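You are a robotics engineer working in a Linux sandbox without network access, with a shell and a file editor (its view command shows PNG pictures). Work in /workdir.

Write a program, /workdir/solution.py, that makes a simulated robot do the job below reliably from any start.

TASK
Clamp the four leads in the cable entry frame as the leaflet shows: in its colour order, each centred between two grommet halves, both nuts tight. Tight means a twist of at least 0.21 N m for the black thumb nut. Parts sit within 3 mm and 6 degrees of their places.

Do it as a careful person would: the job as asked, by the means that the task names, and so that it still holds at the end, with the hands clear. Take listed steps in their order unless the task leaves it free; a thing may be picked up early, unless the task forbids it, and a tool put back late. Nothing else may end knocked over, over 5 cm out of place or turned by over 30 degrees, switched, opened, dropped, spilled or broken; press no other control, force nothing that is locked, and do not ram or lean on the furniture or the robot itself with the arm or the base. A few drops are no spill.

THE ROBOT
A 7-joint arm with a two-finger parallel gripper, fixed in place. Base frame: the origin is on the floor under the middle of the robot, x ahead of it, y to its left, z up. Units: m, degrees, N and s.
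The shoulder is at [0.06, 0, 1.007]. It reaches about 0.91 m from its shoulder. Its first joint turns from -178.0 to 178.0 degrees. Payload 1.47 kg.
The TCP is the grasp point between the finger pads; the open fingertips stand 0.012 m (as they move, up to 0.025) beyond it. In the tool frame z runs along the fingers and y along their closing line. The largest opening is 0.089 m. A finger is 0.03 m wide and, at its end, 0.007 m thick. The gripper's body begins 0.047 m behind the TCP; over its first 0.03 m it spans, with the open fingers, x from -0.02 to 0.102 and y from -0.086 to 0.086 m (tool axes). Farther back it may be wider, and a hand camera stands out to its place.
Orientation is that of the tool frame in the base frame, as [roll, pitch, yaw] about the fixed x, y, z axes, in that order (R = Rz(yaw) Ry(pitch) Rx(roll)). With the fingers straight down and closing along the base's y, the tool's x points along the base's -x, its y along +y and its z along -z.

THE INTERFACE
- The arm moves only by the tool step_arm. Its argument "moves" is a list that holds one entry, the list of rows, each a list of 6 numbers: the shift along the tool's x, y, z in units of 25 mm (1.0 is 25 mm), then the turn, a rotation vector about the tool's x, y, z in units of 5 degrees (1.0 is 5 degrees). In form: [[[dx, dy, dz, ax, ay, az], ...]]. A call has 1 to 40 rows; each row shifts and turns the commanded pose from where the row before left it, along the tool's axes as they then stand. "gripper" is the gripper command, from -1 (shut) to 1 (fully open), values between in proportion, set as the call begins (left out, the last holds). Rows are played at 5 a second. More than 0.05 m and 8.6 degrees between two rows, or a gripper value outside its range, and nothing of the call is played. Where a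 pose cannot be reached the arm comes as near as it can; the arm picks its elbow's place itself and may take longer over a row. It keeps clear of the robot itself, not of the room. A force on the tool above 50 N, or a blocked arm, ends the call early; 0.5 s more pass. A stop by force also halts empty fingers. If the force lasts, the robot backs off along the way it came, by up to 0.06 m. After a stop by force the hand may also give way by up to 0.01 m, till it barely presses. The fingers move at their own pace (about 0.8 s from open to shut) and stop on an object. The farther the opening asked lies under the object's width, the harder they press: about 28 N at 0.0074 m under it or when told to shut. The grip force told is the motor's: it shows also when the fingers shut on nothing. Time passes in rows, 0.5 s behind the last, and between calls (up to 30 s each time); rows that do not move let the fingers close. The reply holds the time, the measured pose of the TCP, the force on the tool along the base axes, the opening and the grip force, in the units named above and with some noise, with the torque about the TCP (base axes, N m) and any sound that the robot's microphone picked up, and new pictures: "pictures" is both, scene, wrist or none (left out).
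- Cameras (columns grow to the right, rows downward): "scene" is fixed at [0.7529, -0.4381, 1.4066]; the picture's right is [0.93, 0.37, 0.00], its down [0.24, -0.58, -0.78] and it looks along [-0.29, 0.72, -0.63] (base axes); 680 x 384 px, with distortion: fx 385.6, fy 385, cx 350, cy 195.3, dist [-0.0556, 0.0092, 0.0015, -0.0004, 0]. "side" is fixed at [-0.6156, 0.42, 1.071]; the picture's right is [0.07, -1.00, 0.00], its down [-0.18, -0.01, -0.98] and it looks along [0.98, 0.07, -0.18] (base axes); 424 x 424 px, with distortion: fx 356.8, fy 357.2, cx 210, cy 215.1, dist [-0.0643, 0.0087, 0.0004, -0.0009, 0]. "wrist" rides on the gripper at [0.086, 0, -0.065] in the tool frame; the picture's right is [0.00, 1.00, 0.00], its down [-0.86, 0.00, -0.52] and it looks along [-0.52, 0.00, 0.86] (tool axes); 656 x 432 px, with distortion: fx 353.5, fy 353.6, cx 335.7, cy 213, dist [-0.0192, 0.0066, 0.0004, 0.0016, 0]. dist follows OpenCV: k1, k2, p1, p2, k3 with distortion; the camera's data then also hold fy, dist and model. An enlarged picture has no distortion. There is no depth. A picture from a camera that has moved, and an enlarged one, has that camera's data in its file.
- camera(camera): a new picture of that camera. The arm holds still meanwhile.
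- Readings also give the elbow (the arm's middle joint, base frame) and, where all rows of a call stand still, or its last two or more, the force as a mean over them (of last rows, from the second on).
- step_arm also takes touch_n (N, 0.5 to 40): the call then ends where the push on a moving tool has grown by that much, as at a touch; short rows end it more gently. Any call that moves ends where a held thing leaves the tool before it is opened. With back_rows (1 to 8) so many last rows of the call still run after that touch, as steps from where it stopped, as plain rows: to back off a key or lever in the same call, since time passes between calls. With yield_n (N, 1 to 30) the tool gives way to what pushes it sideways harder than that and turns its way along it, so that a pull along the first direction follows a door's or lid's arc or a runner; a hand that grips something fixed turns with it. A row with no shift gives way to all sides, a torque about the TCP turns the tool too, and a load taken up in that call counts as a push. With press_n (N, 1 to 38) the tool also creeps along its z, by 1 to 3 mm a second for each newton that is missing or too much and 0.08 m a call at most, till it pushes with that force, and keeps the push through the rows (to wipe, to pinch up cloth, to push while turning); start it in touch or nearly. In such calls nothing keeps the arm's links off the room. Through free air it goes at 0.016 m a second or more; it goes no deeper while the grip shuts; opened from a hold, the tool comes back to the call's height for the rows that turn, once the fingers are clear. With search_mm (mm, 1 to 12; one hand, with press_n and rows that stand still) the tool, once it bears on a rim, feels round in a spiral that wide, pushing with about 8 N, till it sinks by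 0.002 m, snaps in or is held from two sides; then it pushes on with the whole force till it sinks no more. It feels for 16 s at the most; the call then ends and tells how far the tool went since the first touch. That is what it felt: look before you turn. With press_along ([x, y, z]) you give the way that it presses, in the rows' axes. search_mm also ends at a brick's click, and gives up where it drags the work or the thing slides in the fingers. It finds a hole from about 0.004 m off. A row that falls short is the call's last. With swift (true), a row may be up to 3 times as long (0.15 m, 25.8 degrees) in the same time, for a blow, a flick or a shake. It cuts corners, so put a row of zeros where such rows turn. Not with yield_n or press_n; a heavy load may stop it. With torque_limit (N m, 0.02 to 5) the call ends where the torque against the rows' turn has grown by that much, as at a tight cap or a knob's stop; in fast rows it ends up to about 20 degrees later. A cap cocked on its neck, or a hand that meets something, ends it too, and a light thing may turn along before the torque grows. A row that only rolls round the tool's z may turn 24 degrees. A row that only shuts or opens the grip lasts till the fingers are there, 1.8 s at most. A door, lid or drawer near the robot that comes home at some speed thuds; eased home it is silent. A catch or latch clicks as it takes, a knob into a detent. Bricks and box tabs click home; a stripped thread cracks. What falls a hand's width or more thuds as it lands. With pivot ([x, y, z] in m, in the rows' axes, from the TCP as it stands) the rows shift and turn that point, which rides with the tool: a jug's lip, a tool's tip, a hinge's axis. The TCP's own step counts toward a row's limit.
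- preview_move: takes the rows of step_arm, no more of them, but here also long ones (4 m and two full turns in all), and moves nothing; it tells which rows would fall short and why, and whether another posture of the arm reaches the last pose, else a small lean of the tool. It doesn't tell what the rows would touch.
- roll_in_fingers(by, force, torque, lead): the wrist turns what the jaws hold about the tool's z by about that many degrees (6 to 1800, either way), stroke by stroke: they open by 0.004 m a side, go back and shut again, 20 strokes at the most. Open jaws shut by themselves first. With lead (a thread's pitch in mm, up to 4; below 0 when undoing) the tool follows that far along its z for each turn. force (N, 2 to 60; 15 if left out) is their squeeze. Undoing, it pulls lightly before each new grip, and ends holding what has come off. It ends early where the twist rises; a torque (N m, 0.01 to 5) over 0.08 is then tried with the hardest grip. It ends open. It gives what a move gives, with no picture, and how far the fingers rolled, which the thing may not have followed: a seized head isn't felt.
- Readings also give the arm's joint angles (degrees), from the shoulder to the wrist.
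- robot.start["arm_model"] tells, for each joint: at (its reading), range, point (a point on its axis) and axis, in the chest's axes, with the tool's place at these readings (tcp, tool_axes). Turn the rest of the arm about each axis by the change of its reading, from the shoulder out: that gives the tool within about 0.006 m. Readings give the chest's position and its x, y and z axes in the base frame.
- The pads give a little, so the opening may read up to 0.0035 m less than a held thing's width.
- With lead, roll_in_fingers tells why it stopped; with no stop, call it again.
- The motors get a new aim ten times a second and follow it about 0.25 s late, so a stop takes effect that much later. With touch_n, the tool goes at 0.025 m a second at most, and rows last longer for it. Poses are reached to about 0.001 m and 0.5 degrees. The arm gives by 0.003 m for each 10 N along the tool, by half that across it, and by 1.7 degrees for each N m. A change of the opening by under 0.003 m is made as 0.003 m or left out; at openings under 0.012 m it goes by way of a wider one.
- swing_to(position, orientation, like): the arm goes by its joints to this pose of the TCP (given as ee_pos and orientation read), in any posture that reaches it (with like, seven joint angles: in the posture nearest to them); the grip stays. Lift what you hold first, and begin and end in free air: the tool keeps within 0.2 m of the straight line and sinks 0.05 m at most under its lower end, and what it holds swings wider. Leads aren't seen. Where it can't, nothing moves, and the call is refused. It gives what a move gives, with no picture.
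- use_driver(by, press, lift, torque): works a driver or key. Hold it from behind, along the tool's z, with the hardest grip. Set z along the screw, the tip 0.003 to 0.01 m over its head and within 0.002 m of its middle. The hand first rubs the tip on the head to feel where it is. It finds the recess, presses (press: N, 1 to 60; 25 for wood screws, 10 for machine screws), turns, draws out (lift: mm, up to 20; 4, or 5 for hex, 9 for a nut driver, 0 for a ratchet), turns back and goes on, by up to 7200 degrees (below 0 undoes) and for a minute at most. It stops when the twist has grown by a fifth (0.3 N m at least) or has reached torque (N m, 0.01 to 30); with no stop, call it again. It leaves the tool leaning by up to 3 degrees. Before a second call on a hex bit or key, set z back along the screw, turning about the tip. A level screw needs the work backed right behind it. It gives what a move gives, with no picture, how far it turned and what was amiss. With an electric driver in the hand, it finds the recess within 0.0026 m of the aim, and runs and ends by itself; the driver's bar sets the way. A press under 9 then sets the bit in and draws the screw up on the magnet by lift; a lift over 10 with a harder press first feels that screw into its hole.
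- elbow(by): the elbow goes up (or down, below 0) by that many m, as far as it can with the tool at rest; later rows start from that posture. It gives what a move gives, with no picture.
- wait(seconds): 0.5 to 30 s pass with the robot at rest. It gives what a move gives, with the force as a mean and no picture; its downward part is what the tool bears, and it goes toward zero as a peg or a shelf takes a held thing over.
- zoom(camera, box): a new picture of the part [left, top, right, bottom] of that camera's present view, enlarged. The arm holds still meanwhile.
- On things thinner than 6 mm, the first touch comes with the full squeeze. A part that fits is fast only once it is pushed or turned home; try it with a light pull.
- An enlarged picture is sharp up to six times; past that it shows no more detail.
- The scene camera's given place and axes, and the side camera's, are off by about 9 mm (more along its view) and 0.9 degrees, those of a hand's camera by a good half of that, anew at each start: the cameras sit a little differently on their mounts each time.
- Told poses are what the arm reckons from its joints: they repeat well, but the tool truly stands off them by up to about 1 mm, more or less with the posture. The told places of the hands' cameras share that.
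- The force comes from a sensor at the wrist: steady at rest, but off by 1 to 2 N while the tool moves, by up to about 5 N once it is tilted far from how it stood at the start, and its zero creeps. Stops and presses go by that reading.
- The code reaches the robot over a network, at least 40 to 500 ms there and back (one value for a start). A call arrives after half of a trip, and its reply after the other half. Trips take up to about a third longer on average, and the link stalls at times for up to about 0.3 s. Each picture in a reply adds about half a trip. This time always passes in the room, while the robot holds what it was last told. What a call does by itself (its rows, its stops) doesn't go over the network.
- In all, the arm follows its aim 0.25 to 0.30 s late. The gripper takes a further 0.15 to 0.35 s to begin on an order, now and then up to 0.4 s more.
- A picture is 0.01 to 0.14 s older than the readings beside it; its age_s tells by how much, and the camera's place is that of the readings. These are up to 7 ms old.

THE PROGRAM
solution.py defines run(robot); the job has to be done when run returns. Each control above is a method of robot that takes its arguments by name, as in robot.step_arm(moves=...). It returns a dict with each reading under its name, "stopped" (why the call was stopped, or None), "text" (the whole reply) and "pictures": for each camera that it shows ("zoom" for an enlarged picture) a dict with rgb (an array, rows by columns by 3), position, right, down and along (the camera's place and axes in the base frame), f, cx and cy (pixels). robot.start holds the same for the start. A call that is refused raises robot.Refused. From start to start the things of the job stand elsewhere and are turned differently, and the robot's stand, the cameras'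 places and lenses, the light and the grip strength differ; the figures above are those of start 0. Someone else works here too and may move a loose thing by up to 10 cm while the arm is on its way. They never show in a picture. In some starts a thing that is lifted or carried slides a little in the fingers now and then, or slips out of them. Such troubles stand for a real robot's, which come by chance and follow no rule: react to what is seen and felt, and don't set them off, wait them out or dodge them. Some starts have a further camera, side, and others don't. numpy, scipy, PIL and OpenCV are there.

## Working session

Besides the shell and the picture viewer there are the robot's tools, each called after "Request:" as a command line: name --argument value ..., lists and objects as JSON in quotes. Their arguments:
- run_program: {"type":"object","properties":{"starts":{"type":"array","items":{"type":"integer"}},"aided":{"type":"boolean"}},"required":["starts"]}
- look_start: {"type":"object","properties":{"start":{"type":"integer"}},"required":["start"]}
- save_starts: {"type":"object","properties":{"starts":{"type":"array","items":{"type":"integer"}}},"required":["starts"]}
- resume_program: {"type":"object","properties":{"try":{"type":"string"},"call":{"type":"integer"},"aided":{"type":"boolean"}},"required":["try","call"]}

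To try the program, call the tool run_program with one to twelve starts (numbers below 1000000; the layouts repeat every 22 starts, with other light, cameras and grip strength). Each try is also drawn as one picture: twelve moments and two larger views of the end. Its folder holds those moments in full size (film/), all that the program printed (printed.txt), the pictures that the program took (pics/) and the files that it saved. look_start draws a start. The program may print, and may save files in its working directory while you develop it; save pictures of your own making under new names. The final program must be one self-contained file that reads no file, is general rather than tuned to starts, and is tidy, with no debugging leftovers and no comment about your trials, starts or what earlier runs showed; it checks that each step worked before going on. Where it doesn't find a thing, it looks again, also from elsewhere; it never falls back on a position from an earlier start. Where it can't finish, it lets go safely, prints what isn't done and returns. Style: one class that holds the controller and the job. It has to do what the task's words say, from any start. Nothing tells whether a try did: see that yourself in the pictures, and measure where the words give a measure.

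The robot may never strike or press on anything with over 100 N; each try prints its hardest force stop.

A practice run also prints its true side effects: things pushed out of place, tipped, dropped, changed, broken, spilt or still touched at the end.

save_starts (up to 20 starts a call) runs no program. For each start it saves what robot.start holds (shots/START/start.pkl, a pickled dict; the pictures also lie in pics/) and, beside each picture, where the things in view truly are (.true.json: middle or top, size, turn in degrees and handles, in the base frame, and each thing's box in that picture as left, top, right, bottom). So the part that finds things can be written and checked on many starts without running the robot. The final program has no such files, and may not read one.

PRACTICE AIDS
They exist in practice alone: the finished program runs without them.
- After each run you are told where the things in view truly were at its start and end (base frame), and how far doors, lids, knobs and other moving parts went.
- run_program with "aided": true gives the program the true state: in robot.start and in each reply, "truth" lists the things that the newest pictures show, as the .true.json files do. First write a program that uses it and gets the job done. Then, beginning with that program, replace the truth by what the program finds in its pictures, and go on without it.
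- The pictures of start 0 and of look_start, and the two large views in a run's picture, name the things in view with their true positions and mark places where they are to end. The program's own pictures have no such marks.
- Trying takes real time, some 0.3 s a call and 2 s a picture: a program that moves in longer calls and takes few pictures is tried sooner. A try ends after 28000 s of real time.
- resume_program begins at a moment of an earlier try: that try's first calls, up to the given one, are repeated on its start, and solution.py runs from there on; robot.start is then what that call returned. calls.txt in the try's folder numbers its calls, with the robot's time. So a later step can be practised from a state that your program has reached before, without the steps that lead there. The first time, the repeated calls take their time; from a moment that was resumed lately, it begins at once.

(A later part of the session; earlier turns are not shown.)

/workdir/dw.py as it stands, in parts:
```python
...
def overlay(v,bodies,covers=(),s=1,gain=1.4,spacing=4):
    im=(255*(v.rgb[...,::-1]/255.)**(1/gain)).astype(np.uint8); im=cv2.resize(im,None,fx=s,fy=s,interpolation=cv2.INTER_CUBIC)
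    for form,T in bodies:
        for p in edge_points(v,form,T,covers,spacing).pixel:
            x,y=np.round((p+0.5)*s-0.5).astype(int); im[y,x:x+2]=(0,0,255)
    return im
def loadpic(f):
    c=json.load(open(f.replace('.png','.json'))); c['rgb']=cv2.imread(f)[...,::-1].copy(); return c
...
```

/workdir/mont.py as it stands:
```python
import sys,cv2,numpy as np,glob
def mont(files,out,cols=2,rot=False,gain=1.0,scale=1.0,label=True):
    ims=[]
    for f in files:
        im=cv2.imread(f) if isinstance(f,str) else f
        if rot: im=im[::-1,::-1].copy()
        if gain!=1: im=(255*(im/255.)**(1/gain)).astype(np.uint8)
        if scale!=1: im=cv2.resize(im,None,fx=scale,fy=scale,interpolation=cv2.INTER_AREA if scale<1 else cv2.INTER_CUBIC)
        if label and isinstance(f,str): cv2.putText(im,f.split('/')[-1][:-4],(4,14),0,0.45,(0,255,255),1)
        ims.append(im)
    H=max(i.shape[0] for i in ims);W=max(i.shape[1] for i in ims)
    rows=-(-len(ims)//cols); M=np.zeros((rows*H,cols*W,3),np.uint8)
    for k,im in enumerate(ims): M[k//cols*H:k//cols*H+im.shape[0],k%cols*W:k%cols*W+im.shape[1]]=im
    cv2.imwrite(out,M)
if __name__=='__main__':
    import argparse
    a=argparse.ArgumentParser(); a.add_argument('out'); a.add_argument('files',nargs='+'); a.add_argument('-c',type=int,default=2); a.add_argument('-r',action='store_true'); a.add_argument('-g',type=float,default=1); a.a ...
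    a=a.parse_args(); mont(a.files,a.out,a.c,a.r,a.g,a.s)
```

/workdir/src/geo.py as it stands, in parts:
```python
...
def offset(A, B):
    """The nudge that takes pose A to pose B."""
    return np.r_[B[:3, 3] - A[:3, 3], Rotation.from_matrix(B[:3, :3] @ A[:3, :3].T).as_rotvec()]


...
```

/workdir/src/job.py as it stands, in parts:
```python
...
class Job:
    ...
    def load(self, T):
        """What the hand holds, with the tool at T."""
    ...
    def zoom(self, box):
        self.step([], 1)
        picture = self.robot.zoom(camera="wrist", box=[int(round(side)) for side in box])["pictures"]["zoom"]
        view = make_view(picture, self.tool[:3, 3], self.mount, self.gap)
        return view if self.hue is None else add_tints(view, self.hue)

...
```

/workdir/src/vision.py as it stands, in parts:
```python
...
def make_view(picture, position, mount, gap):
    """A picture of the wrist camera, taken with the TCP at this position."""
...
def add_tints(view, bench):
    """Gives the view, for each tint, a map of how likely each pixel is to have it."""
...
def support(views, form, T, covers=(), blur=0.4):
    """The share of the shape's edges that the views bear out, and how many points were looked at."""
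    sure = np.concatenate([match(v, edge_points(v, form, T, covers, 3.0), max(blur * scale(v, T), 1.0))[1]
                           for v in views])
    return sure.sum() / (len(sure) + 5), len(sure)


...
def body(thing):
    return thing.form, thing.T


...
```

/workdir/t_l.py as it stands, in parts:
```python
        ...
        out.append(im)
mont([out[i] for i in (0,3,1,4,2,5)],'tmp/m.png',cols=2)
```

```bash
cd /workdir; for d in $(ls -d runs/* | tail -2); do echo $d; grep -E '!|SEAT|roll' $d/log.txt | cut -c1-170; cat $d/exc.txt 2>/dev/null | tail -5; done
```

```text
runs/023_start1
c45 !bench 0.7407 facing 42 missing [] weak []
c81 !refit failed blue half r59 a43 z29.0 t0 d 0.00 0.00 0.00 0.00 0.00 0.00
c81 !look_around 2
c87 !found [] missing ['blue half']
c87 !TROUBLE inspect the blue half is not where it was
c87 !recover 2
c94 !find_frame d 0.04 -0.10 0.25 -0.02 -0.06 0.01
c94 !look_around 2
c100 !found [] missing ['blue half']
c188 !TROUBLE insert the blue half does not go in
c188 !recover 3
c196 !find_frame d 0.31 -1.40 0.31 0.11 -0.03 0.72
c196 !put_away
c285 !TROUBLE insert the blue half does not go in
c285 !recover 4
c293 !find_frame d 0.41 -0.95 0.47 0.09 -0.05 0.47
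c293 !put_away
c386 !TROUBLE insert the blue half does not go in
c386 !recover 5
           ~~~~~~~~~~~~^^
Refused: it found no way there; nothing moved
runs/023_start6
c45 !bench 0.7387 facing 43 missing [] weak [('washer', np.float64(1.19))]
c99 !TROUBLE see_frame the frame is not where it was
c99 !recover 2
c106 !find_frame d 0.15 1.01 -0.11 0.15 0.14 0.03
c112 !frame d -0.13 -0.04 -0.40 0.11 0.05 0.04 z -0.32 s0.49 n3852
c112 !refit failed blue half r49 a61 z29.3 t0 d 0.00 0.00 0.00 0.00 0.00 0.00
c112 !look_around 3
c118 !found [] missing ['blue half']
c118 !TROUBLE inspect the blue half is not where it was
c118 !recover 3
c125 !find_frame d -0.05 -0.15 0.44 0.00 -0.05 -0.03
c125 !survey 1
c158 !find_frame d 0.55 1.05 0.30 0.03 -0.12 0.07
c158 !found [] missing ['blue half', 'black half']
c177 !frame d 1.17 -1.49 4.35 0.20 0.01 -0.35 z 4.76 s0.54 n1194
c180 !frame d -1.72 -0.30 -4.65 -0.32 -0.02 0.26 z 0.11 s0.62 n1343
c244 !TROUBLE insert the blue half does not go in
c244 !recover 4
c252 !find_frame d -0.30 0.37 0.46 0.16 -0.05 0.38
c252 !put_away
c277 !frame d 1.34 -1.04 3.70 0.23 0.00 -0.31 z 4.52 s0.52 n1214
c280 !frame d -1.50 0.02 -4.16 -0.27 0.00 0.26 z 0.36 s0.62 n1318
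c351 !TROUBLE insert the blue half does not go in
c351 !recover 5
c359 !find_frame d -0.52 0.54 0.03 0.18 0.19 0.16
c359 !put_away
c449 !TROUBLE insert the blue half does not go in
c449 !recover 6
c457 !find_frame d 0.12 -0.27 0.15 0.11 0.03 0.50
c457 !put_away
c555 !TROUBLE insert the blue half does not go in
c555 !recover 7
c563 !find_frame d -0.25 0.65 0.52 0.16 -0.04 0.26
c563 !put_away
c658 !TROUBLE insert the blue half does not go in
c658 !recover 8
c666 !find_frame d -0.56 0.40 -0.11 0.20 0.19 0.30
c666 !put_away
c758 !TROUBLE insert the blue half does not go in
c758 !recover 9
c766 !find_frame d -0.66 0.49 0.11 0.13 0.04 0.23
c766 !put_away
c866 !TROUBLE insert the blue half does not go in
c866 !recover 10
c874 !find_frame d -0.03 0.73 0.45 0.18 -0.03 0.15
c874 !put_away
c965 !TROUBLE insert the blue half does not go in
c965 !recover 11
c973 !find_frame d -0.50 0.24 0.14 0.19 0.17 0.31
c973 !put_away
c1063 !TROUBLE insert the blue half does not go in
c1063 !recover 12
c1071 !find_frame d -0.49 -0.02 0.31 0.14 0.05 0.44
c1071 !put_away
c1166 !TROUBLE insert the blue half does not go in
c1166 !recover 13
c1174 !find_frame d 0.01 0.28 0.67 0.18 -0.06 0.37
c1174 !put_away
c1262 !TROUBLE insert the blue half does not go in
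    try: getattr(j,main)()
         ~~~~~~~~~~~~~~~^^
  File "/workdir/src/job.py", line 594, in work
    raise RuntimeError("gave up")
RuntimeError: gave up
```

```bash
cd /workdir
cat >> dw.py <<'E'
def replay(run,state):
    """a Job without a robot, and a function that gives the view of a zoom call"""
    D=glob.glob(f'/workdir/runs/{run}*')[0]+'/'; j=Job.__new__(Job); vars(j).update(pickle.load(open(D+f'state_{state}.pk','rb')))
    meta=pickle.load(open(D+'meta.pk','rb')); fs=sorted(glob.glob(D+'pics/*zoom.png')); cs=sorted(meta); fs=fs[-len(cs):]
    def at(c):
        m=meta[c]; v=add_tints(make_view(loadpic(fs[cs.index(c)]),m['tool'][:3,3],j.mount,m['gap']),j.hue); v.held=m['held']; return v
    return j,at,cs
def d6(A,B,R=np.eye(3)):
    d=offset(A,B); return ' '.join('%.2f'%x for x in np.r_[R.T@d[:3]/MM,np.degrees(R.T@d[3:])])
E
sed -n 2,22p runs/023_start6/log.txt | cut -c1-150; ls runs/023_start6/*.pk; cat > t_a.py <<'E'
from dw import *
j,at,cs=replay('023_start6',45); print(cs[:32]); F=j.the('frame'); out=[]
vs=[at(c) for c in cs if 92<c<=99][-2:]
for b in (FINER,):
    T=fit(vs,*body(F),(3,3,1,.05,.05,2),b); print(d6(F.T,T),support(vs,F.form,T),[support([v],F.form,fit([v],F.form,T,(3,3,1,.05,.05,2),b)) for v in vs])
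mont([overlay(v,[(F.form,T)]) for v in vs],'tmp/m.png',scale=1.3)
E
python3 t_a.py
```

```text
c51 refit blue half r37 a62 z8.9 t0 d 0.88 -0.75 -0.59 0.85 0.25 -0.77
c51 plan blue half 0.0s lean 0/0 extra 12 cost 4 pinch 0 at [ 0.  0. -3.]
c60 picked d 0.78 -0.30 0.42 -0.17 -0.40 -0.03 gap 32.8
c64 load half -0.05 -0.10 0.44 0.33 -0.21 0.25 s0.62 n505 gap 32.8
c64 frame d 0.04 -0.69 0.34 -0.10 0.03 -0.01 z 0.34 s0.67 n1207
c67 load half -0.02 0.03 -0.03 -0.11 -0.02 -0.13 s0.64 n541 gap 32.8
c67 frame d -0.40 -0.03 -0.18 -0.13 -0.01 0.00 z 0.16 s0.71 n1353
c72 STOP step_arm stopped in row 7: touch
c72    at [-71.8   0.3  62.7]
c77 STOP step_arm stopped in row 6: touch
c77    at [-71.9  -0.   62.2]
c80 load half 0.03 -0.01 -0.02 0.09 -0.05 0.04 s0.62 n544 gap 32.8
c80 frame d 0.13 0.01 0.03 -0.04 -0.01 0.00 z 0.19 s0.72 n1350
c85 STOP step_arm stopped in row 7: touch
c85    at [-71.    0.3  63.3]
c90 release at [-72.1  -0.   28.6] [-0.8, -0.1, 0.1]
c99 !TROUBLE see_frame the frame is not where it was
c99 !recover 2
c106 !find_frame d 0.15 1.01 -0.11 0.15 0.14 0.03
c112 !frame d -0.13 -0.04 -0.40 0.11 0.05 0.04 z -0.32 s0.49 n3852
c112 !refit failed blue half r49 a61 z29.3 t0 d 0.00 0.00 0.00 0.00 0.00 0.00
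runs/023_start6/meta.pk
runs/023_start6/state_1262.pk
runs/023_start6/state_45.pk
[4, 6, 9, 12, 15, 18, 21, 24, 27, 30, 33, 36, 39, 42, 45, 48, 51, 56, 64, 67, 80, 96, 99, 103, 106, 109, 112, 115, 118, 122, 125, 128]
-1.08 0.18 -1.81 0.01 -0.00 -0.05 (np.float64(0.09173459097650279), 2124) [(np.float64(0.11182116368870926), 1038), (np.float64(0.09237276016142174), 1094)]
```

View /workdir/tmp/m.png

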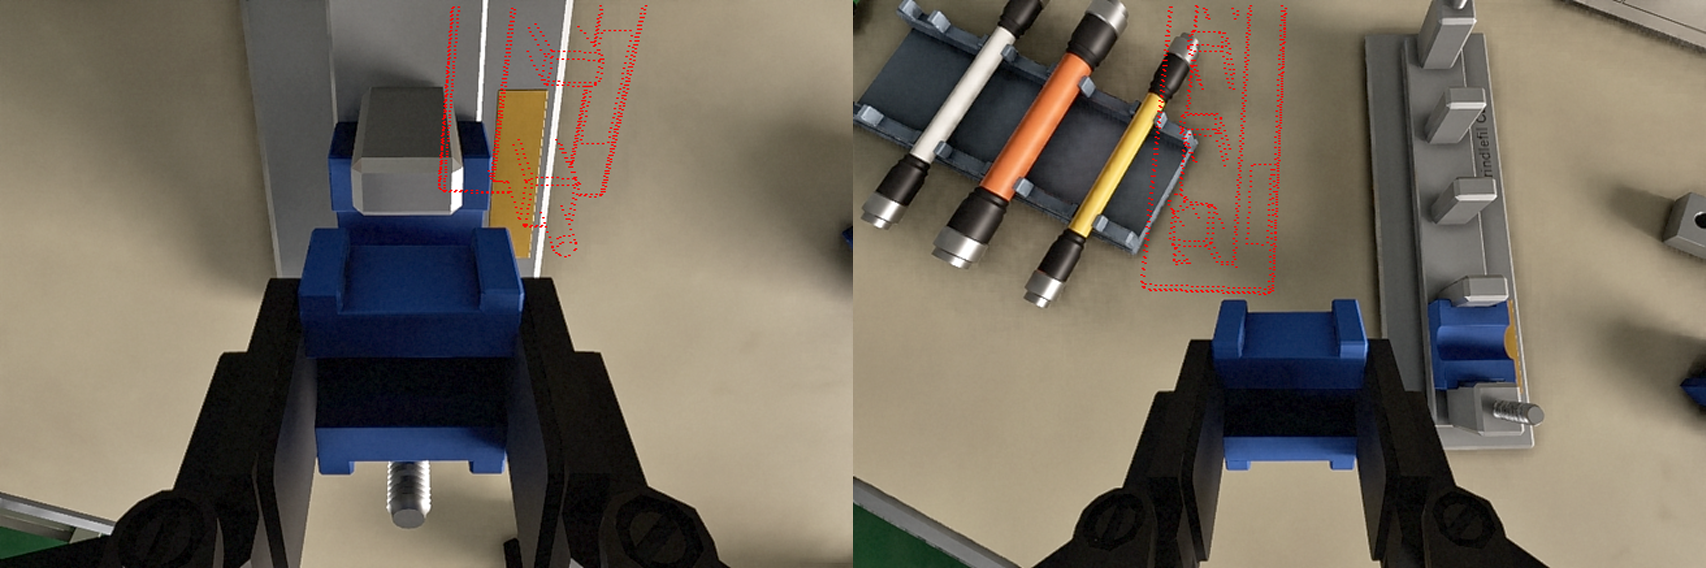

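```bash
cd /workdir && ls && wc -l src/*.py *.py
```

```text
__pycache__
dev.py
dv.py
dw.py
exp.py
geo_old.py
hooks.py
mont.py
pics
runs
shots
sol_trace.py
solution.py
src
start0
t_a.py
t_cal.py
t_cal2.py
t_cal3.py
t_cal4.py
t_find.py
t_frame.py
t_frame2.py
t_h.py
t_l.py
t_leaf.py
t_lv.py
t_parts.py
t_parts2.py
t_plan.py
t_st.py
t_top.py
t_up.py
tmp
tracer.py
   285 src/geo.py
    44 src/hand.py
   597 src/job.py
    51 src/kin.py
    82 src/models.py
   129 src/plan.py
   416 src/vision.py
    55 dev.py
    62 dv.py
    48 dw.py
    59 exp.py
   226 geo_old.py
    42 hooks.py
    18 mont.py
     4 sol_trace.py
     4 solution.py
     6 t_a.py
    16 t_cal.py
    19 t_cal2.py
    36 t_cal3.py
    38 t_cal4.py
     7 t_find.py
    17 t_frame.py
    18 t_frame2.py
    15 t_h.py
    16 t_l.py
    20 t_leaf.py
     6 t_lv.py
    38 t_parts.py
    52 t_parts2.py
    22 t_plan.py
     5 t_st.py
     2 t_top.py
    15 t_up.py
    51 tracer.py
  2521 total
```

```bash
cd /workdir && cat src/job.py
```

```text
# ---------------------------------------------------------------- the job

CRUISE = 110 * MM       # how high over the bench the hand and its load travel
HOVER = 30 * MM         # how far before its grip the hand takes a last look
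NUT_TORQUE, THREAD_PITCH = 0.3, 1.25
WHOLE_PICTURE = (0, 0, 656, 432)
FINER = (2, 1.5, 1, 0.7, 0.5, 0.4, 0.3, 0.2, 0.2, 0.15)
SEARCH_ORDER = (("lead",), ("bar",), ("tray",), ("rack",), ("half", "nut", "washer"))


class Job:
    """Drives the arm and clamps the leads. A step that does not work raises RuntimeError and is tried anew."""

    def __init__(self, robot):
        self.robot = robot
        self.chain = read_chain(robot.start)
        self.kinds = catalogue()
        self.things, self.steps, self.held = [], [], None
        self.mount, self.lens, self.hue = CAMERA, None, None
        self.bench, self.facing, self.outline = self.chain.shoulder[2] - 0.25, 0.0, None
        self.read(robot.start)

    def the(self, name):
        return next((t for t in self.things if t.name == name), None)

    def loose(self, name):
        return [t for t in self.things if t.name == name and not t.seat]

    def lying(self, but=None):
        """The things that are not in the hand."""
        return [t for t in self.things if t is not but and not (self.held and t is self.held.thing)]

    def bodies(self, but=None):
        return [body(t) for t in self.lying(but)]

    def forget(self, thing):
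        self.things = [t for t in self.things if t is not thing]

    def load(self, T):
        """What the hand holds, with the tool at T."""
        if not self.held:
            return []
        form = self.held.thing.form
        if self.held.thing.role == "half":
            form = squeezed(form, self.held.hold.pose[:3, 1], min(1, (self.gap + 0.2 * MM) / self.held.hold.width))
        return [(form, T @ self.held.pose)]

    def middle(self):
        return self.chain.shoulder + spin(Z, self.facing) @ (0.5 * X)

    # ------------------------------------------------------------ moving

    def read(self, reply):
        self.tool = pose(reply["ee_pos"], Rotation.from_euler("xyz", reply["orientation"], degrees=True).as_matrix())
        self.gap, self.joints = reply["finger_gap"], np.array(reply["joint angles"])
        if self.held and ("left the tool" in (reply["stopped"] or "") or self.gap < self.held.hold.width - 6 * MM):
            thing, self.held = self.held.thing, None
            self.forget(thing)
            raise RuntimeError(f"the {thing.name} has slipped out of the fingers")
        return reply["stopped"]

    def step(self, path, rests=0, **options):
        """Plays the poses and then some rows at rest; tells why the arm was stopped, if it was."""
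        shifts = [offset(LEVEL, inverse(a) @ b) for a, b in zip([self.tool, *path], path)]
        rows = [np.r_[d[:3] / 0.025, np.degrees(d[3:]) / 5].tolist() for d in shifts] + [[0.0] * 6] * rests
        return self.read(self.robot.step_arm(moves=[rows], **options))

    def glide(self, T, pace, rests=0, **options):
        """Goes straight to T in rows of this length."""
        length, turn = apart(self.tool, T)
        count = int(np.clip(np.ceil(max(length / pace, turn / 3)), 1, 36))
        d = offset(self.tool, T)
        return self.step([nudged(self.tool, d * (i + 1) / count) for i in range(count)], rests, **options)

    def move(self, T, rests=0):
        """Goes straight to T, where nothing should be met."""
        stopped = self.glide(T, 10 * MM, rests, touch_n=12)
        if stopped:
            raise RuntimeError(stopped)

    def settle(self, T):
        self.move(T, 3)
        for _ in range(3):
            miss = offset(self.tool, T)
            if np.linalg.norm(miss[:2]) < 0.2 * MM:
                break
            self.move(nudged(self.tool, 0.7 * miss), 3)

    def grip(self, gap):
        self.step([], 1, gripper=float(np.clip(2 * gap / OPEN - 1, -1, 1)))

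    def free(self, joints, margin):
        """Whether the arm, the hand and its load keep clear of everything in this posture."""
        T = forward(self.chain, joints)[0]
        own = [(jaws(self.gap), T), (wrist_shape(), T), *self.load(T)]
        floor = lowest(own) - margin
        tall = [(form, U) for form, U in self.bodies() if carry(U, form.corners)[:, 2].max() > floor]
        return (floor > self.bench and arm_clearance(self.chain, joints, tall) > margin
                and all(clearance(*part, tall) > margin for part in own))

    def inward(self, T, by):
        return pose(by * unit((self.chain.shoulder - T[:3, 3]) * (1, 1, 0))) @ T

    def raised(self, T, height=CRUISE):
        """The reachable pose nearest over T in which the hand and its load are this high over the bench."""
        T = lifted(T, max(0, self.bench + height - lowest([(jaws(self.gap), T), (wrist_shape(), T), *self.load(T)])))
        for pull in (0, 10, 20, 35, 50, 80, -30, -60):
            if posture(self.chain, self.inward(T, pull * MM)) is not None:
                return self.inward(T, pull * MM)
        raise RuntimeError("no way over the place")

    def rise(self):
        if lowest([(jaws(self.gap), self.tool), *self.load(self.tool)]) < self.bench + CRUISE - 5 * MM:
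            self.move(self.raised(self.tool))

    def travel(self, T):
        """Takes the hand through the free air over the things to the pose over T."""
        self.rise()
        goal = self.raised(T)
        first, last = lifted(self.inward(self.tool, 0.12), 0.05), lifted(self.inward(goal, 0.12), 0.05)
        for route in ([goal], [last, goal], [first, goal], [first, last, goal]):
            postures = [posture(self.chain, stop) for stop in route]
            if all(q is not None for q in postures) and all(
                    self.free(q, 8 * MM) for a, b in zip([self.joints, *postures], postures)
                    for q in np.linspace(a, b, 3 + int(np.abs(b - a).max() / 8))[1:]):
                break
        else:
            raise RuntimeError("no free way to the place")
        for stop, joints in zip(route, postures):
            orientation = Rotation.from_matrix(stop[:3, :3]).as_euler("xyz", degrees=True)
            stopped = self.read(self.robot.swing_to(position=stop[:3, 3].tolist(), orientation=orientation.tolist(),
                                                    like=joints.tolist()))
            if stopped:
                raise RuntimeError(stopped)

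    # ------------------------------------------------------------ looking

    def zoom(self, box):
        self.step([], 1)
        picture = self.robot.zoom(camera="wrist", box=[int(round(side)) for side in box])["pictures"]["zoom"]
        view = make_view(picture, self.tool[:3, 3], self.mount, self.gap)
        return view if self.hue is None else add_tints(view, self.hue)

    def picture(self, points, margin):
        """An enlarged picture of the points and a margin round them."""
        whole = Record(pose=self.tool @ self.mount, **self.lens)
        size = np.array(WHOLE_PICTURE[2:])
        pixels = np.clip(project(whole, np.vstack([points + margin * s * a for a in (X, Y) for s in SIDES])), 0, size)
        half = size / 2 * np.clip((np.ptp(pixels, axis=0) / size).max(), 0.2, 1)
        middle = np.clip((pixels.min(0) + pixels.max(0)) / 2, half, size - half)
        return self.zoom(np.r_[middle - half, middle + half])

    def camera_at(self, eye, tilt):
        """The tool's pose with the camera at this place, turned away from the robot, and the fingers tilted outward."""
        axes = fingers_down(heading(eye - self.chain.shoulder)) @ spin(Y, tilt)
        return pose(eye - axes @ CAMERA[:3, 3], axes)

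    def look_at(self, points, margin, sideways, inward):
        """A picture of the points from about the direction that leans this many degrees from straight above."""
        point = points.mean(0)
        radial = spin(Z, heading(point - self.chain.shoulder))
        least = max(0.26, 1.3 * (np.linalg.norm(points - point, axis=1).max() + margin))
        for more, farther in itertools.product((0, 12, -12, 24, -24, 36), (0, 0.07, 0.15)):
            direction = radial @ spin(X, sideways) @ spin(Y, -inward - more) @ Z
            eye = point + (least + farther) * direction
            slant = np.degrees(np.arctan2(direction @ unit((self.chain.shoulder - eye) * (1, 1, 0)), direction[2]))
            T = self.camera_at(eye, 24 + slant)
            joints = posture(self.chain, T)
            if (joints is not None and lowest([(jaws(self.gap), T), *self.load(T)]) > self.bench + CRUISE
                    and self.free(joints, 15 * MM)):
                self.travel(T)
                return self.picture(points, margin)
        raise RuntimeError("no view of the place")

    def look_twice(self, points, margin, attempt=0):
        """Two pictures of the points, from other directions at each attempt."""
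        sideways, inward = ((22, 0), (16, 20), (16, -20))[attempt % 3]
        views = [self.look_at(points, margin, s * sideways, s * inward) for s in SIDES]
        for view in views:
            view.covers += self.load(view.tool)
        return views

    def overhead(self, radius, turn):
        """A pose high over the bench with the camera looking straight down."""
        return self.camera_at(self.chain.shoulder + spin(Z, self.facing + turn) @ (radius, 0, 0.165), 31)

    def sweep(self, radius, turns):
        """Pictures from high over the bench, along an arc round the shoulder."""
        views = []
        for turn in turns:
            self.travel(self.overhead(radius, turn))
            views.append(self.zoom(WHOLE_PICTURE))
            views[-1].covers += self.load(views[-1].tool)
        return views

    def prepare(self):
        """Finds the bench, the camera's true place on the hand, all the things and the leaflet's order."""
        self.things = []
        self.grip(OPEN)
        scene = fixed_view(self.robot.start["pictures"]["scene"])
        self.facing = self.facing or bench_heading([scene], self.chain.shoulder, self.bench)
        for turn in (0, 30, -30, 15):
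            self.travel(self.overhead(0.62, turn))
            self.mount, quality = calibrate([self.zoom((30, 240, 320, 432)), self.zoom((350, 240, 640, 432))])
            if quality > 0.58:
                break
        else:
            raise RuntimeError("the fingers do not show clearly")
        views = self.sweep(0.38, (-50, -17, 17, 50))
        self.lens = dict(f=views[0].f, centre=views[0].centre)
        self.facing = bench_heading([scene, *views], self.chain.shoulder, self.bench)
        views += self.sweep(0.66, (55, 33, 11, -11, -33, -55))
        self.hue = bench_hue([view.rgb for view in views])
        views = [add_tints(view, self.hue) for view in views]
        self.bench = bench_level(views, self.middle(), self.bench + np.arange(-0.12, 0.12, 0.005)) - 4 * MM
        self.outline = bench_outline(views, self.bench, self.middle())
        self.take_in(views, self.middle(), 0.68, (("leaflet",), ("frame",)))
        frame = self.the("frame")
        if not frame or not self.the("leaflet"):
            raise RuntimeError("the frame or the leaflet is not to be seen")
        close = self.look_twice(carry(frame.T, frame.form.corners), 15 * MM)
        frame.T = fit(close, *body(frame), (5, 5, 5, 0.05, 0.05, 3), (3, 2, *FINER))
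        self.bench = frame.T[2, 3]
        self.take_in(views, self.middle(), 0.68, SEARCH_ORDER)
        self.read_leaflet()

    def take_in(self, views, middle, reach, groups, anyhow=False):
        """Adds the missing things that the views show, one group of roles after the other."""
        for roles in groups:
            kinds = [sort for sort in self.kinds.values() if sort.role in roles and missing(self.things, sort)]
            self.things += search(views, kinds, self.lying(), self.bench, middle, reach, anyhow)

    def read_leaflet(self):
        leaflet = self.the("leaflet")
        panel = carry(leaflet.T @ turned(X, LEAFLET_LEAN), np.c_[patch((67, 200), (9, 96), 200), np.zeros(4)] * MM)
        for sideways, inward in ((0, 35), (20, 30), (-20, 30), (0, 20)):
            view = self.look_at(panel, 15 * MM, sideways, inward)
            order = colour_order(view, fit([view], *body(leaflet), (4, 4, 1, 0.2, 0.05, 1), (3, 2, 1.5, 1, 0.7, 0.5)))
            leads = [self.find(colour + " lead")[0] for colour in order or ()]
            if leads:
                self.steps = seats([(lead.name, "blue half" if lead.form.high[0] > 9 * MM else "black half")
                                    for lead in leads])
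                return
        raise RuntimeError("the leaflet cannot be read")

    def survey(self, attempt):
        """Looks over the whole bench, from other places at each attempt, and finds all the loose things anew."""
        turns = np.linspace(-58, 58, 6 + attempt % 2)
        near, far = ((0.42, 0.62), (0.48, 0.68), (0.36, 0.56))[attempt % 3]
        views = self.sweep(near, turns[::2]) + self.sweep(far, turns[::-1])
        self.find_frame(views)
        self.things = [t for t in self.things
                       if t.seat or t.role in ("frame", "leaflet") or self.held and t is self.held.thing]
        self.take_in(views, self.middle(), 0.68, SEARCH_ORDER)
        self.take_in(views, self.middle(), 0.68, SEARCH_ORDER, anyhow=True)

    def find(self, name):
        """The loose things of this name, looked for if need be."""
        for attempt in range(3):
            if not self.loose(name):
                self.survey(attempt)
        if not self.loose(name):
            raise RuntimeError(f"no {name} is to be seen")
        return self.loose(name)

    def look_around(self, place, attempt):
        """Looks for what has gone missing near a place."""
        middle = np.r_[place[:2], self.bench + 20 * MM]
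        views = self.look_twice(middle[None], 0.2, attempt)
        self.take_in(views, middle, 0.17, SEARCH_ORDER, anyhow=True)

    def refit(self, views, thing):
        """Corrects a thing's pose by the views; tells whether they show it."""
        guesses = [body(thing), (thing.form, pose(thing.T[:3, 3], levelled(thing.T[:3, :3])))]
        seen = best_fit(views, thing.kind, guesses, covering(self.lying(but=thing), thing.name))
        if sure(seen):
            thing.T = seen.T
        return sure(seen)

    def inspect(self, thing, attempt):
        """Looks closely at a thing and its neighbours, and at the frame if that is among them."""
        views = self.look_twice(carry(thing.T, thing.form.corners), 35 * MM, attempt)
        for other in self.lying(but=thing):
            if not other.seat and clearance(*body(thing), [body(other)], 30 * MM) < 30 * MM:
                if other.role == "frame":
                    self.see_frame(views, [body(thing)])
                elif other.role != "leaflet":
                    self.refit(views, other)
        if not self.refit(views, thing):
            self.forget(thing)
            self.look_around(thing.T[:3, 3], attempt + 1)
< truncated lines 294-301 >
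...5:
                return self.set_frame(T)
        raise RuntimeError("the frame is not where it was")

    def find_frame(self, views):
        """Finds the frame in wide views, wherever it has got to."""
        frame = self.the("frame")
        seen = best_fit(views, frame.kind, [body(frame)], [])
        if not sure(seen):
            seen = next(iter(search(views, [frame.kind], [], self.bench, frame.T[:3, 3], 0.15)), None)
        if not seen:
            raise RuntimeError("the frame is not to be seen")
        self.set_frame(seen.T)

    def set_frame(self, T):
        """Notes the frame's pose, and with it that of all the parts on it."""
        frame = self.the("frame")
        frame.T, frame.form.riders = T, [(t.form, t.on_frame) for t in self.things if t.seat]
        for thing in self.things:
            if thing.seat:
                thing.T = T @ thing.on_frame

    def see_load(self, view):
        """Corrects how the held thing sits in the hand, where it may have slid."""
        (form, T), = self.load(view.tool)
        axes, fits = view.tool[:3, :3], []
        for x, z in ((0, 0), (0, 4), (4, 0), (-4, 0), (0, 8)):
            U = fit([view], form, pose(axes @ (x, 0, z) * MM) @ T, (3, 0.5, 3, 1, 5, 1), (2, *FINER), axes=axes)
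            fits.append((support([view], form, U, blur=0.2)[0] - 0.003 * np.hypot(x, z), U))
        quality, T = max(fits, key=lambda result: result[0])
        if quality < 0.4:
            raise RuntimeError(f"the {self.held.thing.name} has shifted in the hand")
        self.held.pose = inverse(view.tool) @ T

    # ------------------------------------------------------------ planning

    def room(self, T, width, opening, bodies):
        """How much room the jaws have at T while they move between two gaps; None where the hand cannot be."""
        joints = posture(self.chain, T)
        if (joints is None or lowest([(wrist_shape(), T)]) < self.bench + 8 * MM
                or lowest([(jaws(width), T)]) < self.bench + MM
                or any(clearance(jaws(gap), T, bodies) < MM for gap in (opening, width, (width + opening) / 2))
                or clearance(wrist_shape(), T, bodies) < 8 * MM or arm_clearance(self.chain, joints, bodies) < 10 * MM):
            return None
        spare = clearance(jaws(opening), lifted(T, 4 * MM), bodies, 5 * MM)
        return Record(cost=0.03 * abs(joints[6]) + 3 * (5 - spare / MM) + max(0, 50 - joints[3]))

    def pick_ways(self, thing, choices):
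        """Those of the holds by which the thing can be picked up where it lies, roughly the best first."""
        others = self.bodies(but=thing)
        for hold in sorted(choices, key=lambda hold: hold.cost):
            T = lifted(thing.T @ hold.pose, 2.5 * MM * hold.pinch)
            for extra, cost in ((12 * MM, 0), (7 * MM, 10)):
                room = self.room(T, hold.width, hold.width + extra, others)
                if room:
                    yield Record(hold=hold, opening=hold.width + extra, cost=hold.cost + room.cost + cost)
                    break

    def ending(self, thing, grip, width, targets, lift):
        """The best of the target poses at which a thing can be let go with the tool at `grip` on it, or None."""
        others = self.bodies(but=thing)
        ends = [(target, lifted(target @ grip, lift)) for target in targets]
        for target, T in sorted(ends, key=lambda end: -end[1][:3, 0] @ (end[1][:3, 3] - self.chain.shoulder)):
            room = self.room(T, width, width + 6 * MM, others)
            if room:
                return Record(target=target, cost=room.cost)
        return None

    def plan(self, thing, choices, targets, lift):
        """The best of the holds to take the thing to one of the target poses with, or None."""
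        best = None
        for way in self.pick_ways(thing, choices):
            if best and way.hold.cost > best.cost - 12:
                break
            end = self.ending(thing, way.hold.pose, way.hold.width, targets, max(lift, 2.5 * MM * way.hold.pinch))
            if end and (not best or way.cost + end.cost < best.cost):
                best = Record(hold=way.hold, opening=way.opening, cost=way.cost + end.cost, target=end.target)
        return best

    def free_places(self, thing, attitudes):
        """For a few free spots of the bench, the poses in which the thing can lie there, turned from these axes."""
        others = self.bodies(but=thing)
        spots = np.array([self.chain.shoulder + spin(Z, self.facing + turn) @ (radius * X)
                          for radius in (0.38, 0.44, 0.5, 0.56, 0.62) for turn in range(-48, 49, 6)])
        spots[:, 2] = self.bench + 5 * MM
        space = np.min([distance(carry(inverse(T), spots), form.solids) for form, T in others]
                       + [[cv2.pointPolygonTest(self.outline, spot[:2], True) - 30 * MM for spot in spots]], axis=0)
        worth = np.minimum(space, 0.11) - 0.05 * np.linalg.norm(spots - thing.T[:3, 3], axis=1)
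        for spot in spots[np.argsort(-worth)[:4]]:
            poses = [pose(spot, spin(Z, yaw) @ R) for R in attitudes for yaw in range(0, 360, 30)]
            poses = [lifted(T, self.bench - lowest([(thing.form, T)])) for T in poses]
            yield [T for T in poses if clearance(thing.form, T, others, 25 * MM) > 20 * MM]

    # ------------------------------------------------------------ handling

    def pick(self, thing, way):
        hold = way.hold
        self.grip(way.opening)
        self.travel(backed(thing.T @ hold.pose, HOVER))
        self.move(backed(thing.T @ hold.pose, HOVER))
        view = self.picture(carry(thing.T, thing.form.corners), 12 * MM)
        covers = nearby(covering(self.lying(but=thing), thing.name), *body(thing))
        spread = (3, 3, 0.02, 0.02, 0.02, 2) if thing.role in ("lead", "bar") else (3, 3, 0.5, 1, 1, 3)
        T = fit([view], *body(thing), spread, FINER, covers)
        if grade([view], thing.kind, thing.form, T, covers) < 0.9:
            raise RuntimeError(f"the {thing.name} is not where it was")
        thing.T = lined_up(thing.role, thing.T, T)
        grasp = thing.T @ hold.pose
        self.move(backed(grasp, 14 * MM), 2)
        if hold.pinch:
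            self.move(backed(grasp, 5 * MM))
            self.glide(backed(grasp, -3 * MM), MM, touch_n=3)
        else:
            self.glide(grasp, 3 * MM, 2, touch_n=5)
        if apart(self.tool, grasp)[0] > 3.5 * MM:
            raise RuntimeError(f"the fingers met something beside the {thing.name}")
        self.grip(0)
        if not -4.5 * MM < self.gap - hold.width < 2.5 * MM:
            raise RuntimeError(f"the {thing.name} is not well in the hand")
        short = carry(inverse(grasp), self.tool[:3, 3]) * (1, 0, 1)
        self.held = Record(thing=thing, hold=hold, pose=inverse(hold.pose @ pose(short)))
        self.move(backed(self.tool, HOVER))

    def release(self):
        """Lets go and backs off."""
        self.held.thing.T = self.tool @ self.held.pose
        width, self.held = self.held.hold.width, None
        self.grip(width + 6 * MM)
        self.move(backed(self.tool, HOVER))

    def put_down(self, target):
        """Lays the held thing on the bench at the target pose."""
        thing, T = self.held.thing, target @ inverse(self.held.pose)
        self.travel(T)
        self.glide(lifted(T, 15 * MM), 10 * MM, touch_n=8)
        self.glide(lifted(T, max(0, self.bench + MM - lowest([(jaws(self.gap), T)]))), 2 * MM, touch_n=6)
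        self.release()
        thing.T = lifted(pose(thing.T[:3, 3], levelled(thing.T[:3, :3])), 0)
        thing.T = lifted(thing.T, self.bench - lowest([body(thing)]))

    def put_away(self):
        """Lays the held thing on a free spot of the bench."""
        thing, grip = self.held.thing, inverse(self.held.pose)
        attitude = (self.tool @ self.held.pose)[:3, :3]
        for R in (levelled(attitude), attitude):
            for targets in self.free_places(thing, [R]):
                end = self.ending(thing, grip, self.held.hold.width, targets, 8 * MM)
                if end:
                    return self.put_down(end.target)
        raise RuntimeError(f"no room to put the {thing.name} down")

    def lay_ready(self, thing, seat):
        """Moves a thing that cannot be fitted from where it lies to a free spot, turning it over by steps."""
        for attitudes in turnings(thing, seat):
            turning = angle(attitudes[0][2], thing.T[2, :3]) > 30
            choices = list(holds(thing, (1, 0, -1) if turning else (1,)))
            for targets in self.free_places(thing, attitudes):
                way = self.plan(thing, choices, targets, 3 * MM)
                if way:
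                    self.pick(thing, way)
                    return self.put_down(way.target)
        raise RuntimeError(f"no way to take the {thing.name}")

    def insert(self, seat):
        """Takes the held thing to its seat and lets go there."""
        thing, frame = self.held.thing, self.the("frame")
        end = self.ending(thing, inverse(self.held.pose), self.held.hold.width, alike(thing.role, frame.T @ seat.pose),
                          seat.lift + 3 * MM)
        if not end:
            raise RuntimeError(f"the {thing.name} cannot be fitted as it is held")
        target = inverse(frame.T) @ end.target

        def over(height, aside=(0, 0)):
            T = frame.T @ pose(np.r_[aside, 0] * MM) @ target
            return lifted(lined_up(thing.role, self.tool @ self.held.pose, T) @ inverse(self.held.pose), height)

        def look():
            places = (self.tool @ self.held.pose, frame.T @ target)
            view = self.picture(np.vstack([carry(T, thing.form.corners) for T in places]), 30 * MM)
            self.see_load(view)
            self.see_frame([view], self.load(view.tool))

        self.travel(lifted(end.target @ inverse(self.held.pose), seat.entry + 20 * MM))
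        look()
        for asides in ([(0, 0)] * 2, [(0, 0), (0, 0), (0.5, 0), (-0.5, 0)], [(0, 0), (0, 0.6), (0, -0.6)],
                       [(1, 0), (-1, 0), (0, 1.1), (0, -1.1)]):
            self.move(over(seat.entry + 6 * MM))
            look()
            for aside in asides:
                self.settle(over(min(self.height_over(seat), seat.entry) + 1.5 * MM, aside))
                self.glide(lifted(self.tool, seat.lift - seat.press - self.height_over(seat)), 1.5 * MM, touch_n=seat.touch)
                if self.height_over(seat) < seat.lift + 2.5 * MM:
                    self.release()
                    thing.T = lifted(lined_up(thing.role, thing.T, frame.T @ target), seat.lift * (thing.role == "nut"))
                    return
        raise RuntimeError(f"the {thing.name} does not go in")

    def height_over(self, seat):
        """How high the held thing is over its seat."""
        return (self.tool @ self.held.pose)[2, 3] - (self.the("frame").T @ seat.pose)[2, 3]

    def tighten(self, nut):
        """Rolls a nut down its stud till it is tight."""
        frame = self.the("frame")

        def grasp():
            place = (frame.T @ pose((*nut.seat.pose[:2, 3], nut.on_frame[2, 3])))[:3, 3]
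            return pose(place + (fingertip(0.03) - 3.5 * MM) * Z, fingers_down(heading(place - self.chain.shoulder)))

        self.rise()
        self.grip(0.042)
        self.travel(lifted(grasp(), HOVER))
        self.move(lifted(grasp(), HOVER))
        self.see_frame([self.picture(carry(nut.T, nut.form.corners), 45 * MM)], [])
        self.settle(lifted(grasp(), 12 * MM))
        self.move(grasp(), 2)
        for _ in range(8):
            stopped = self.read(self.robot.roll_in_fingers(by=1800, force=20, torque=NUT_TORQUE, lead=THREAD_PITCH))
            if stopped:
                break
        self.move(lifted(self.tool, HOVER))
        seat = nut.seat
        self.seat(nut, None)
        nut.T = frame.T @ seat.pose
        self.inspect(nut, 0)
        self.seat(nut, seat)
        if "torque asked for" not in (stopped or "") or nut.on_frame[2, 3] > seat.pose[2, 3] + 2 * MM:
            raise RuntimeError("the nut is not tight")

    # ------------------------------------------------------------ the steps

    def seat(self, thing, seat):
        """Notes that a thing sits at this seat, or at none."""
        frame = self.the("frame").T
        thing.seat, thing.on_frame = seat, inverse(frame) @ thing.T
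        self.set_frame(frame)

    def choose(self, seat):
        """The loose part for a seat: first one that lies on the frame, then one that is the right way up."""
        frame = self.the("frame")
        return min(self.find(seat.name), key=lambda t: (clearance(*body(t), [body(frame)]) > 15 * MM,
                                                        -round(t.T[2, 2] * seat.pose[2, 2]), apart(t.T, frame.T)[0]))

    def fill_seat(self, seat, attempt):
        """Takes one step towards having a part at this seat, which counts once it has been seen there."""
        frame = self.the("frame")
        thing = self.choose(seat)
        self.inspect(thing, attempt)
        for other in self.steps:
            if other.name == seat.name and not self.filled(other) and sits(thing, other, frame.T):
                return self.seat(thing, other)
        way = self.plan(thing, [hold for hold in holds(thing) if hold.fits], alike(thing.role, frame.T @ seat.pose), seat.lift)
        if way:
            self.pick(thing, way)
            self.insert(seat)
        else:
            self.lay_ready(thing, seat)

    def filled(self, seat):
        return any(t.seat is seat for t in self.things)

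    def recover(self, attempt):
        """Gets the hand empty and clear after a step went wrong, and looks at how things lie now."""
        place = self.tool[:3, 3]
        if not self.held:
            self.grip(max(self.gap + 6 * MM, 20 * MM))
        if lowest([(jaws(self.gap), self.tool), *self.load(self.tool)]) < self.bench + CRUISE - HOVER:
            self.glide(backed(self.tool, HOVER), 5 * MM, touch_n=25)
        frame = self.the("frame")
        self.find_frame(self.look_twice(frame.T[None, :3, 3], 0.22, attempt))
        if self.held:
            self.put_away()
        elif attempt % 3 == 0:
            self.survey(attempt // 3)
        elif any(missing(self.things, sort) for sort in self.kinds.values()):
            self.look_around(place, attempt)

    def work(self):
        if not self.steps:
            self.prepare()
        for seat in self.steps:
            troubled = False
            for attempt in range(14):
                if self.filled(seat):
                    break
                try:
                    if troubled:
                        self.recover(attempt)
                    troubled = False
                    self.fill_seat(seat, attempt)
                except RuntimeError:
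                    troubled = True
            else:
                raise RuntimeError("gave up")
        for nut in [t for t in self.things if t.role == "nut"]:
            self.tighten(nut)
        self.rise()
```

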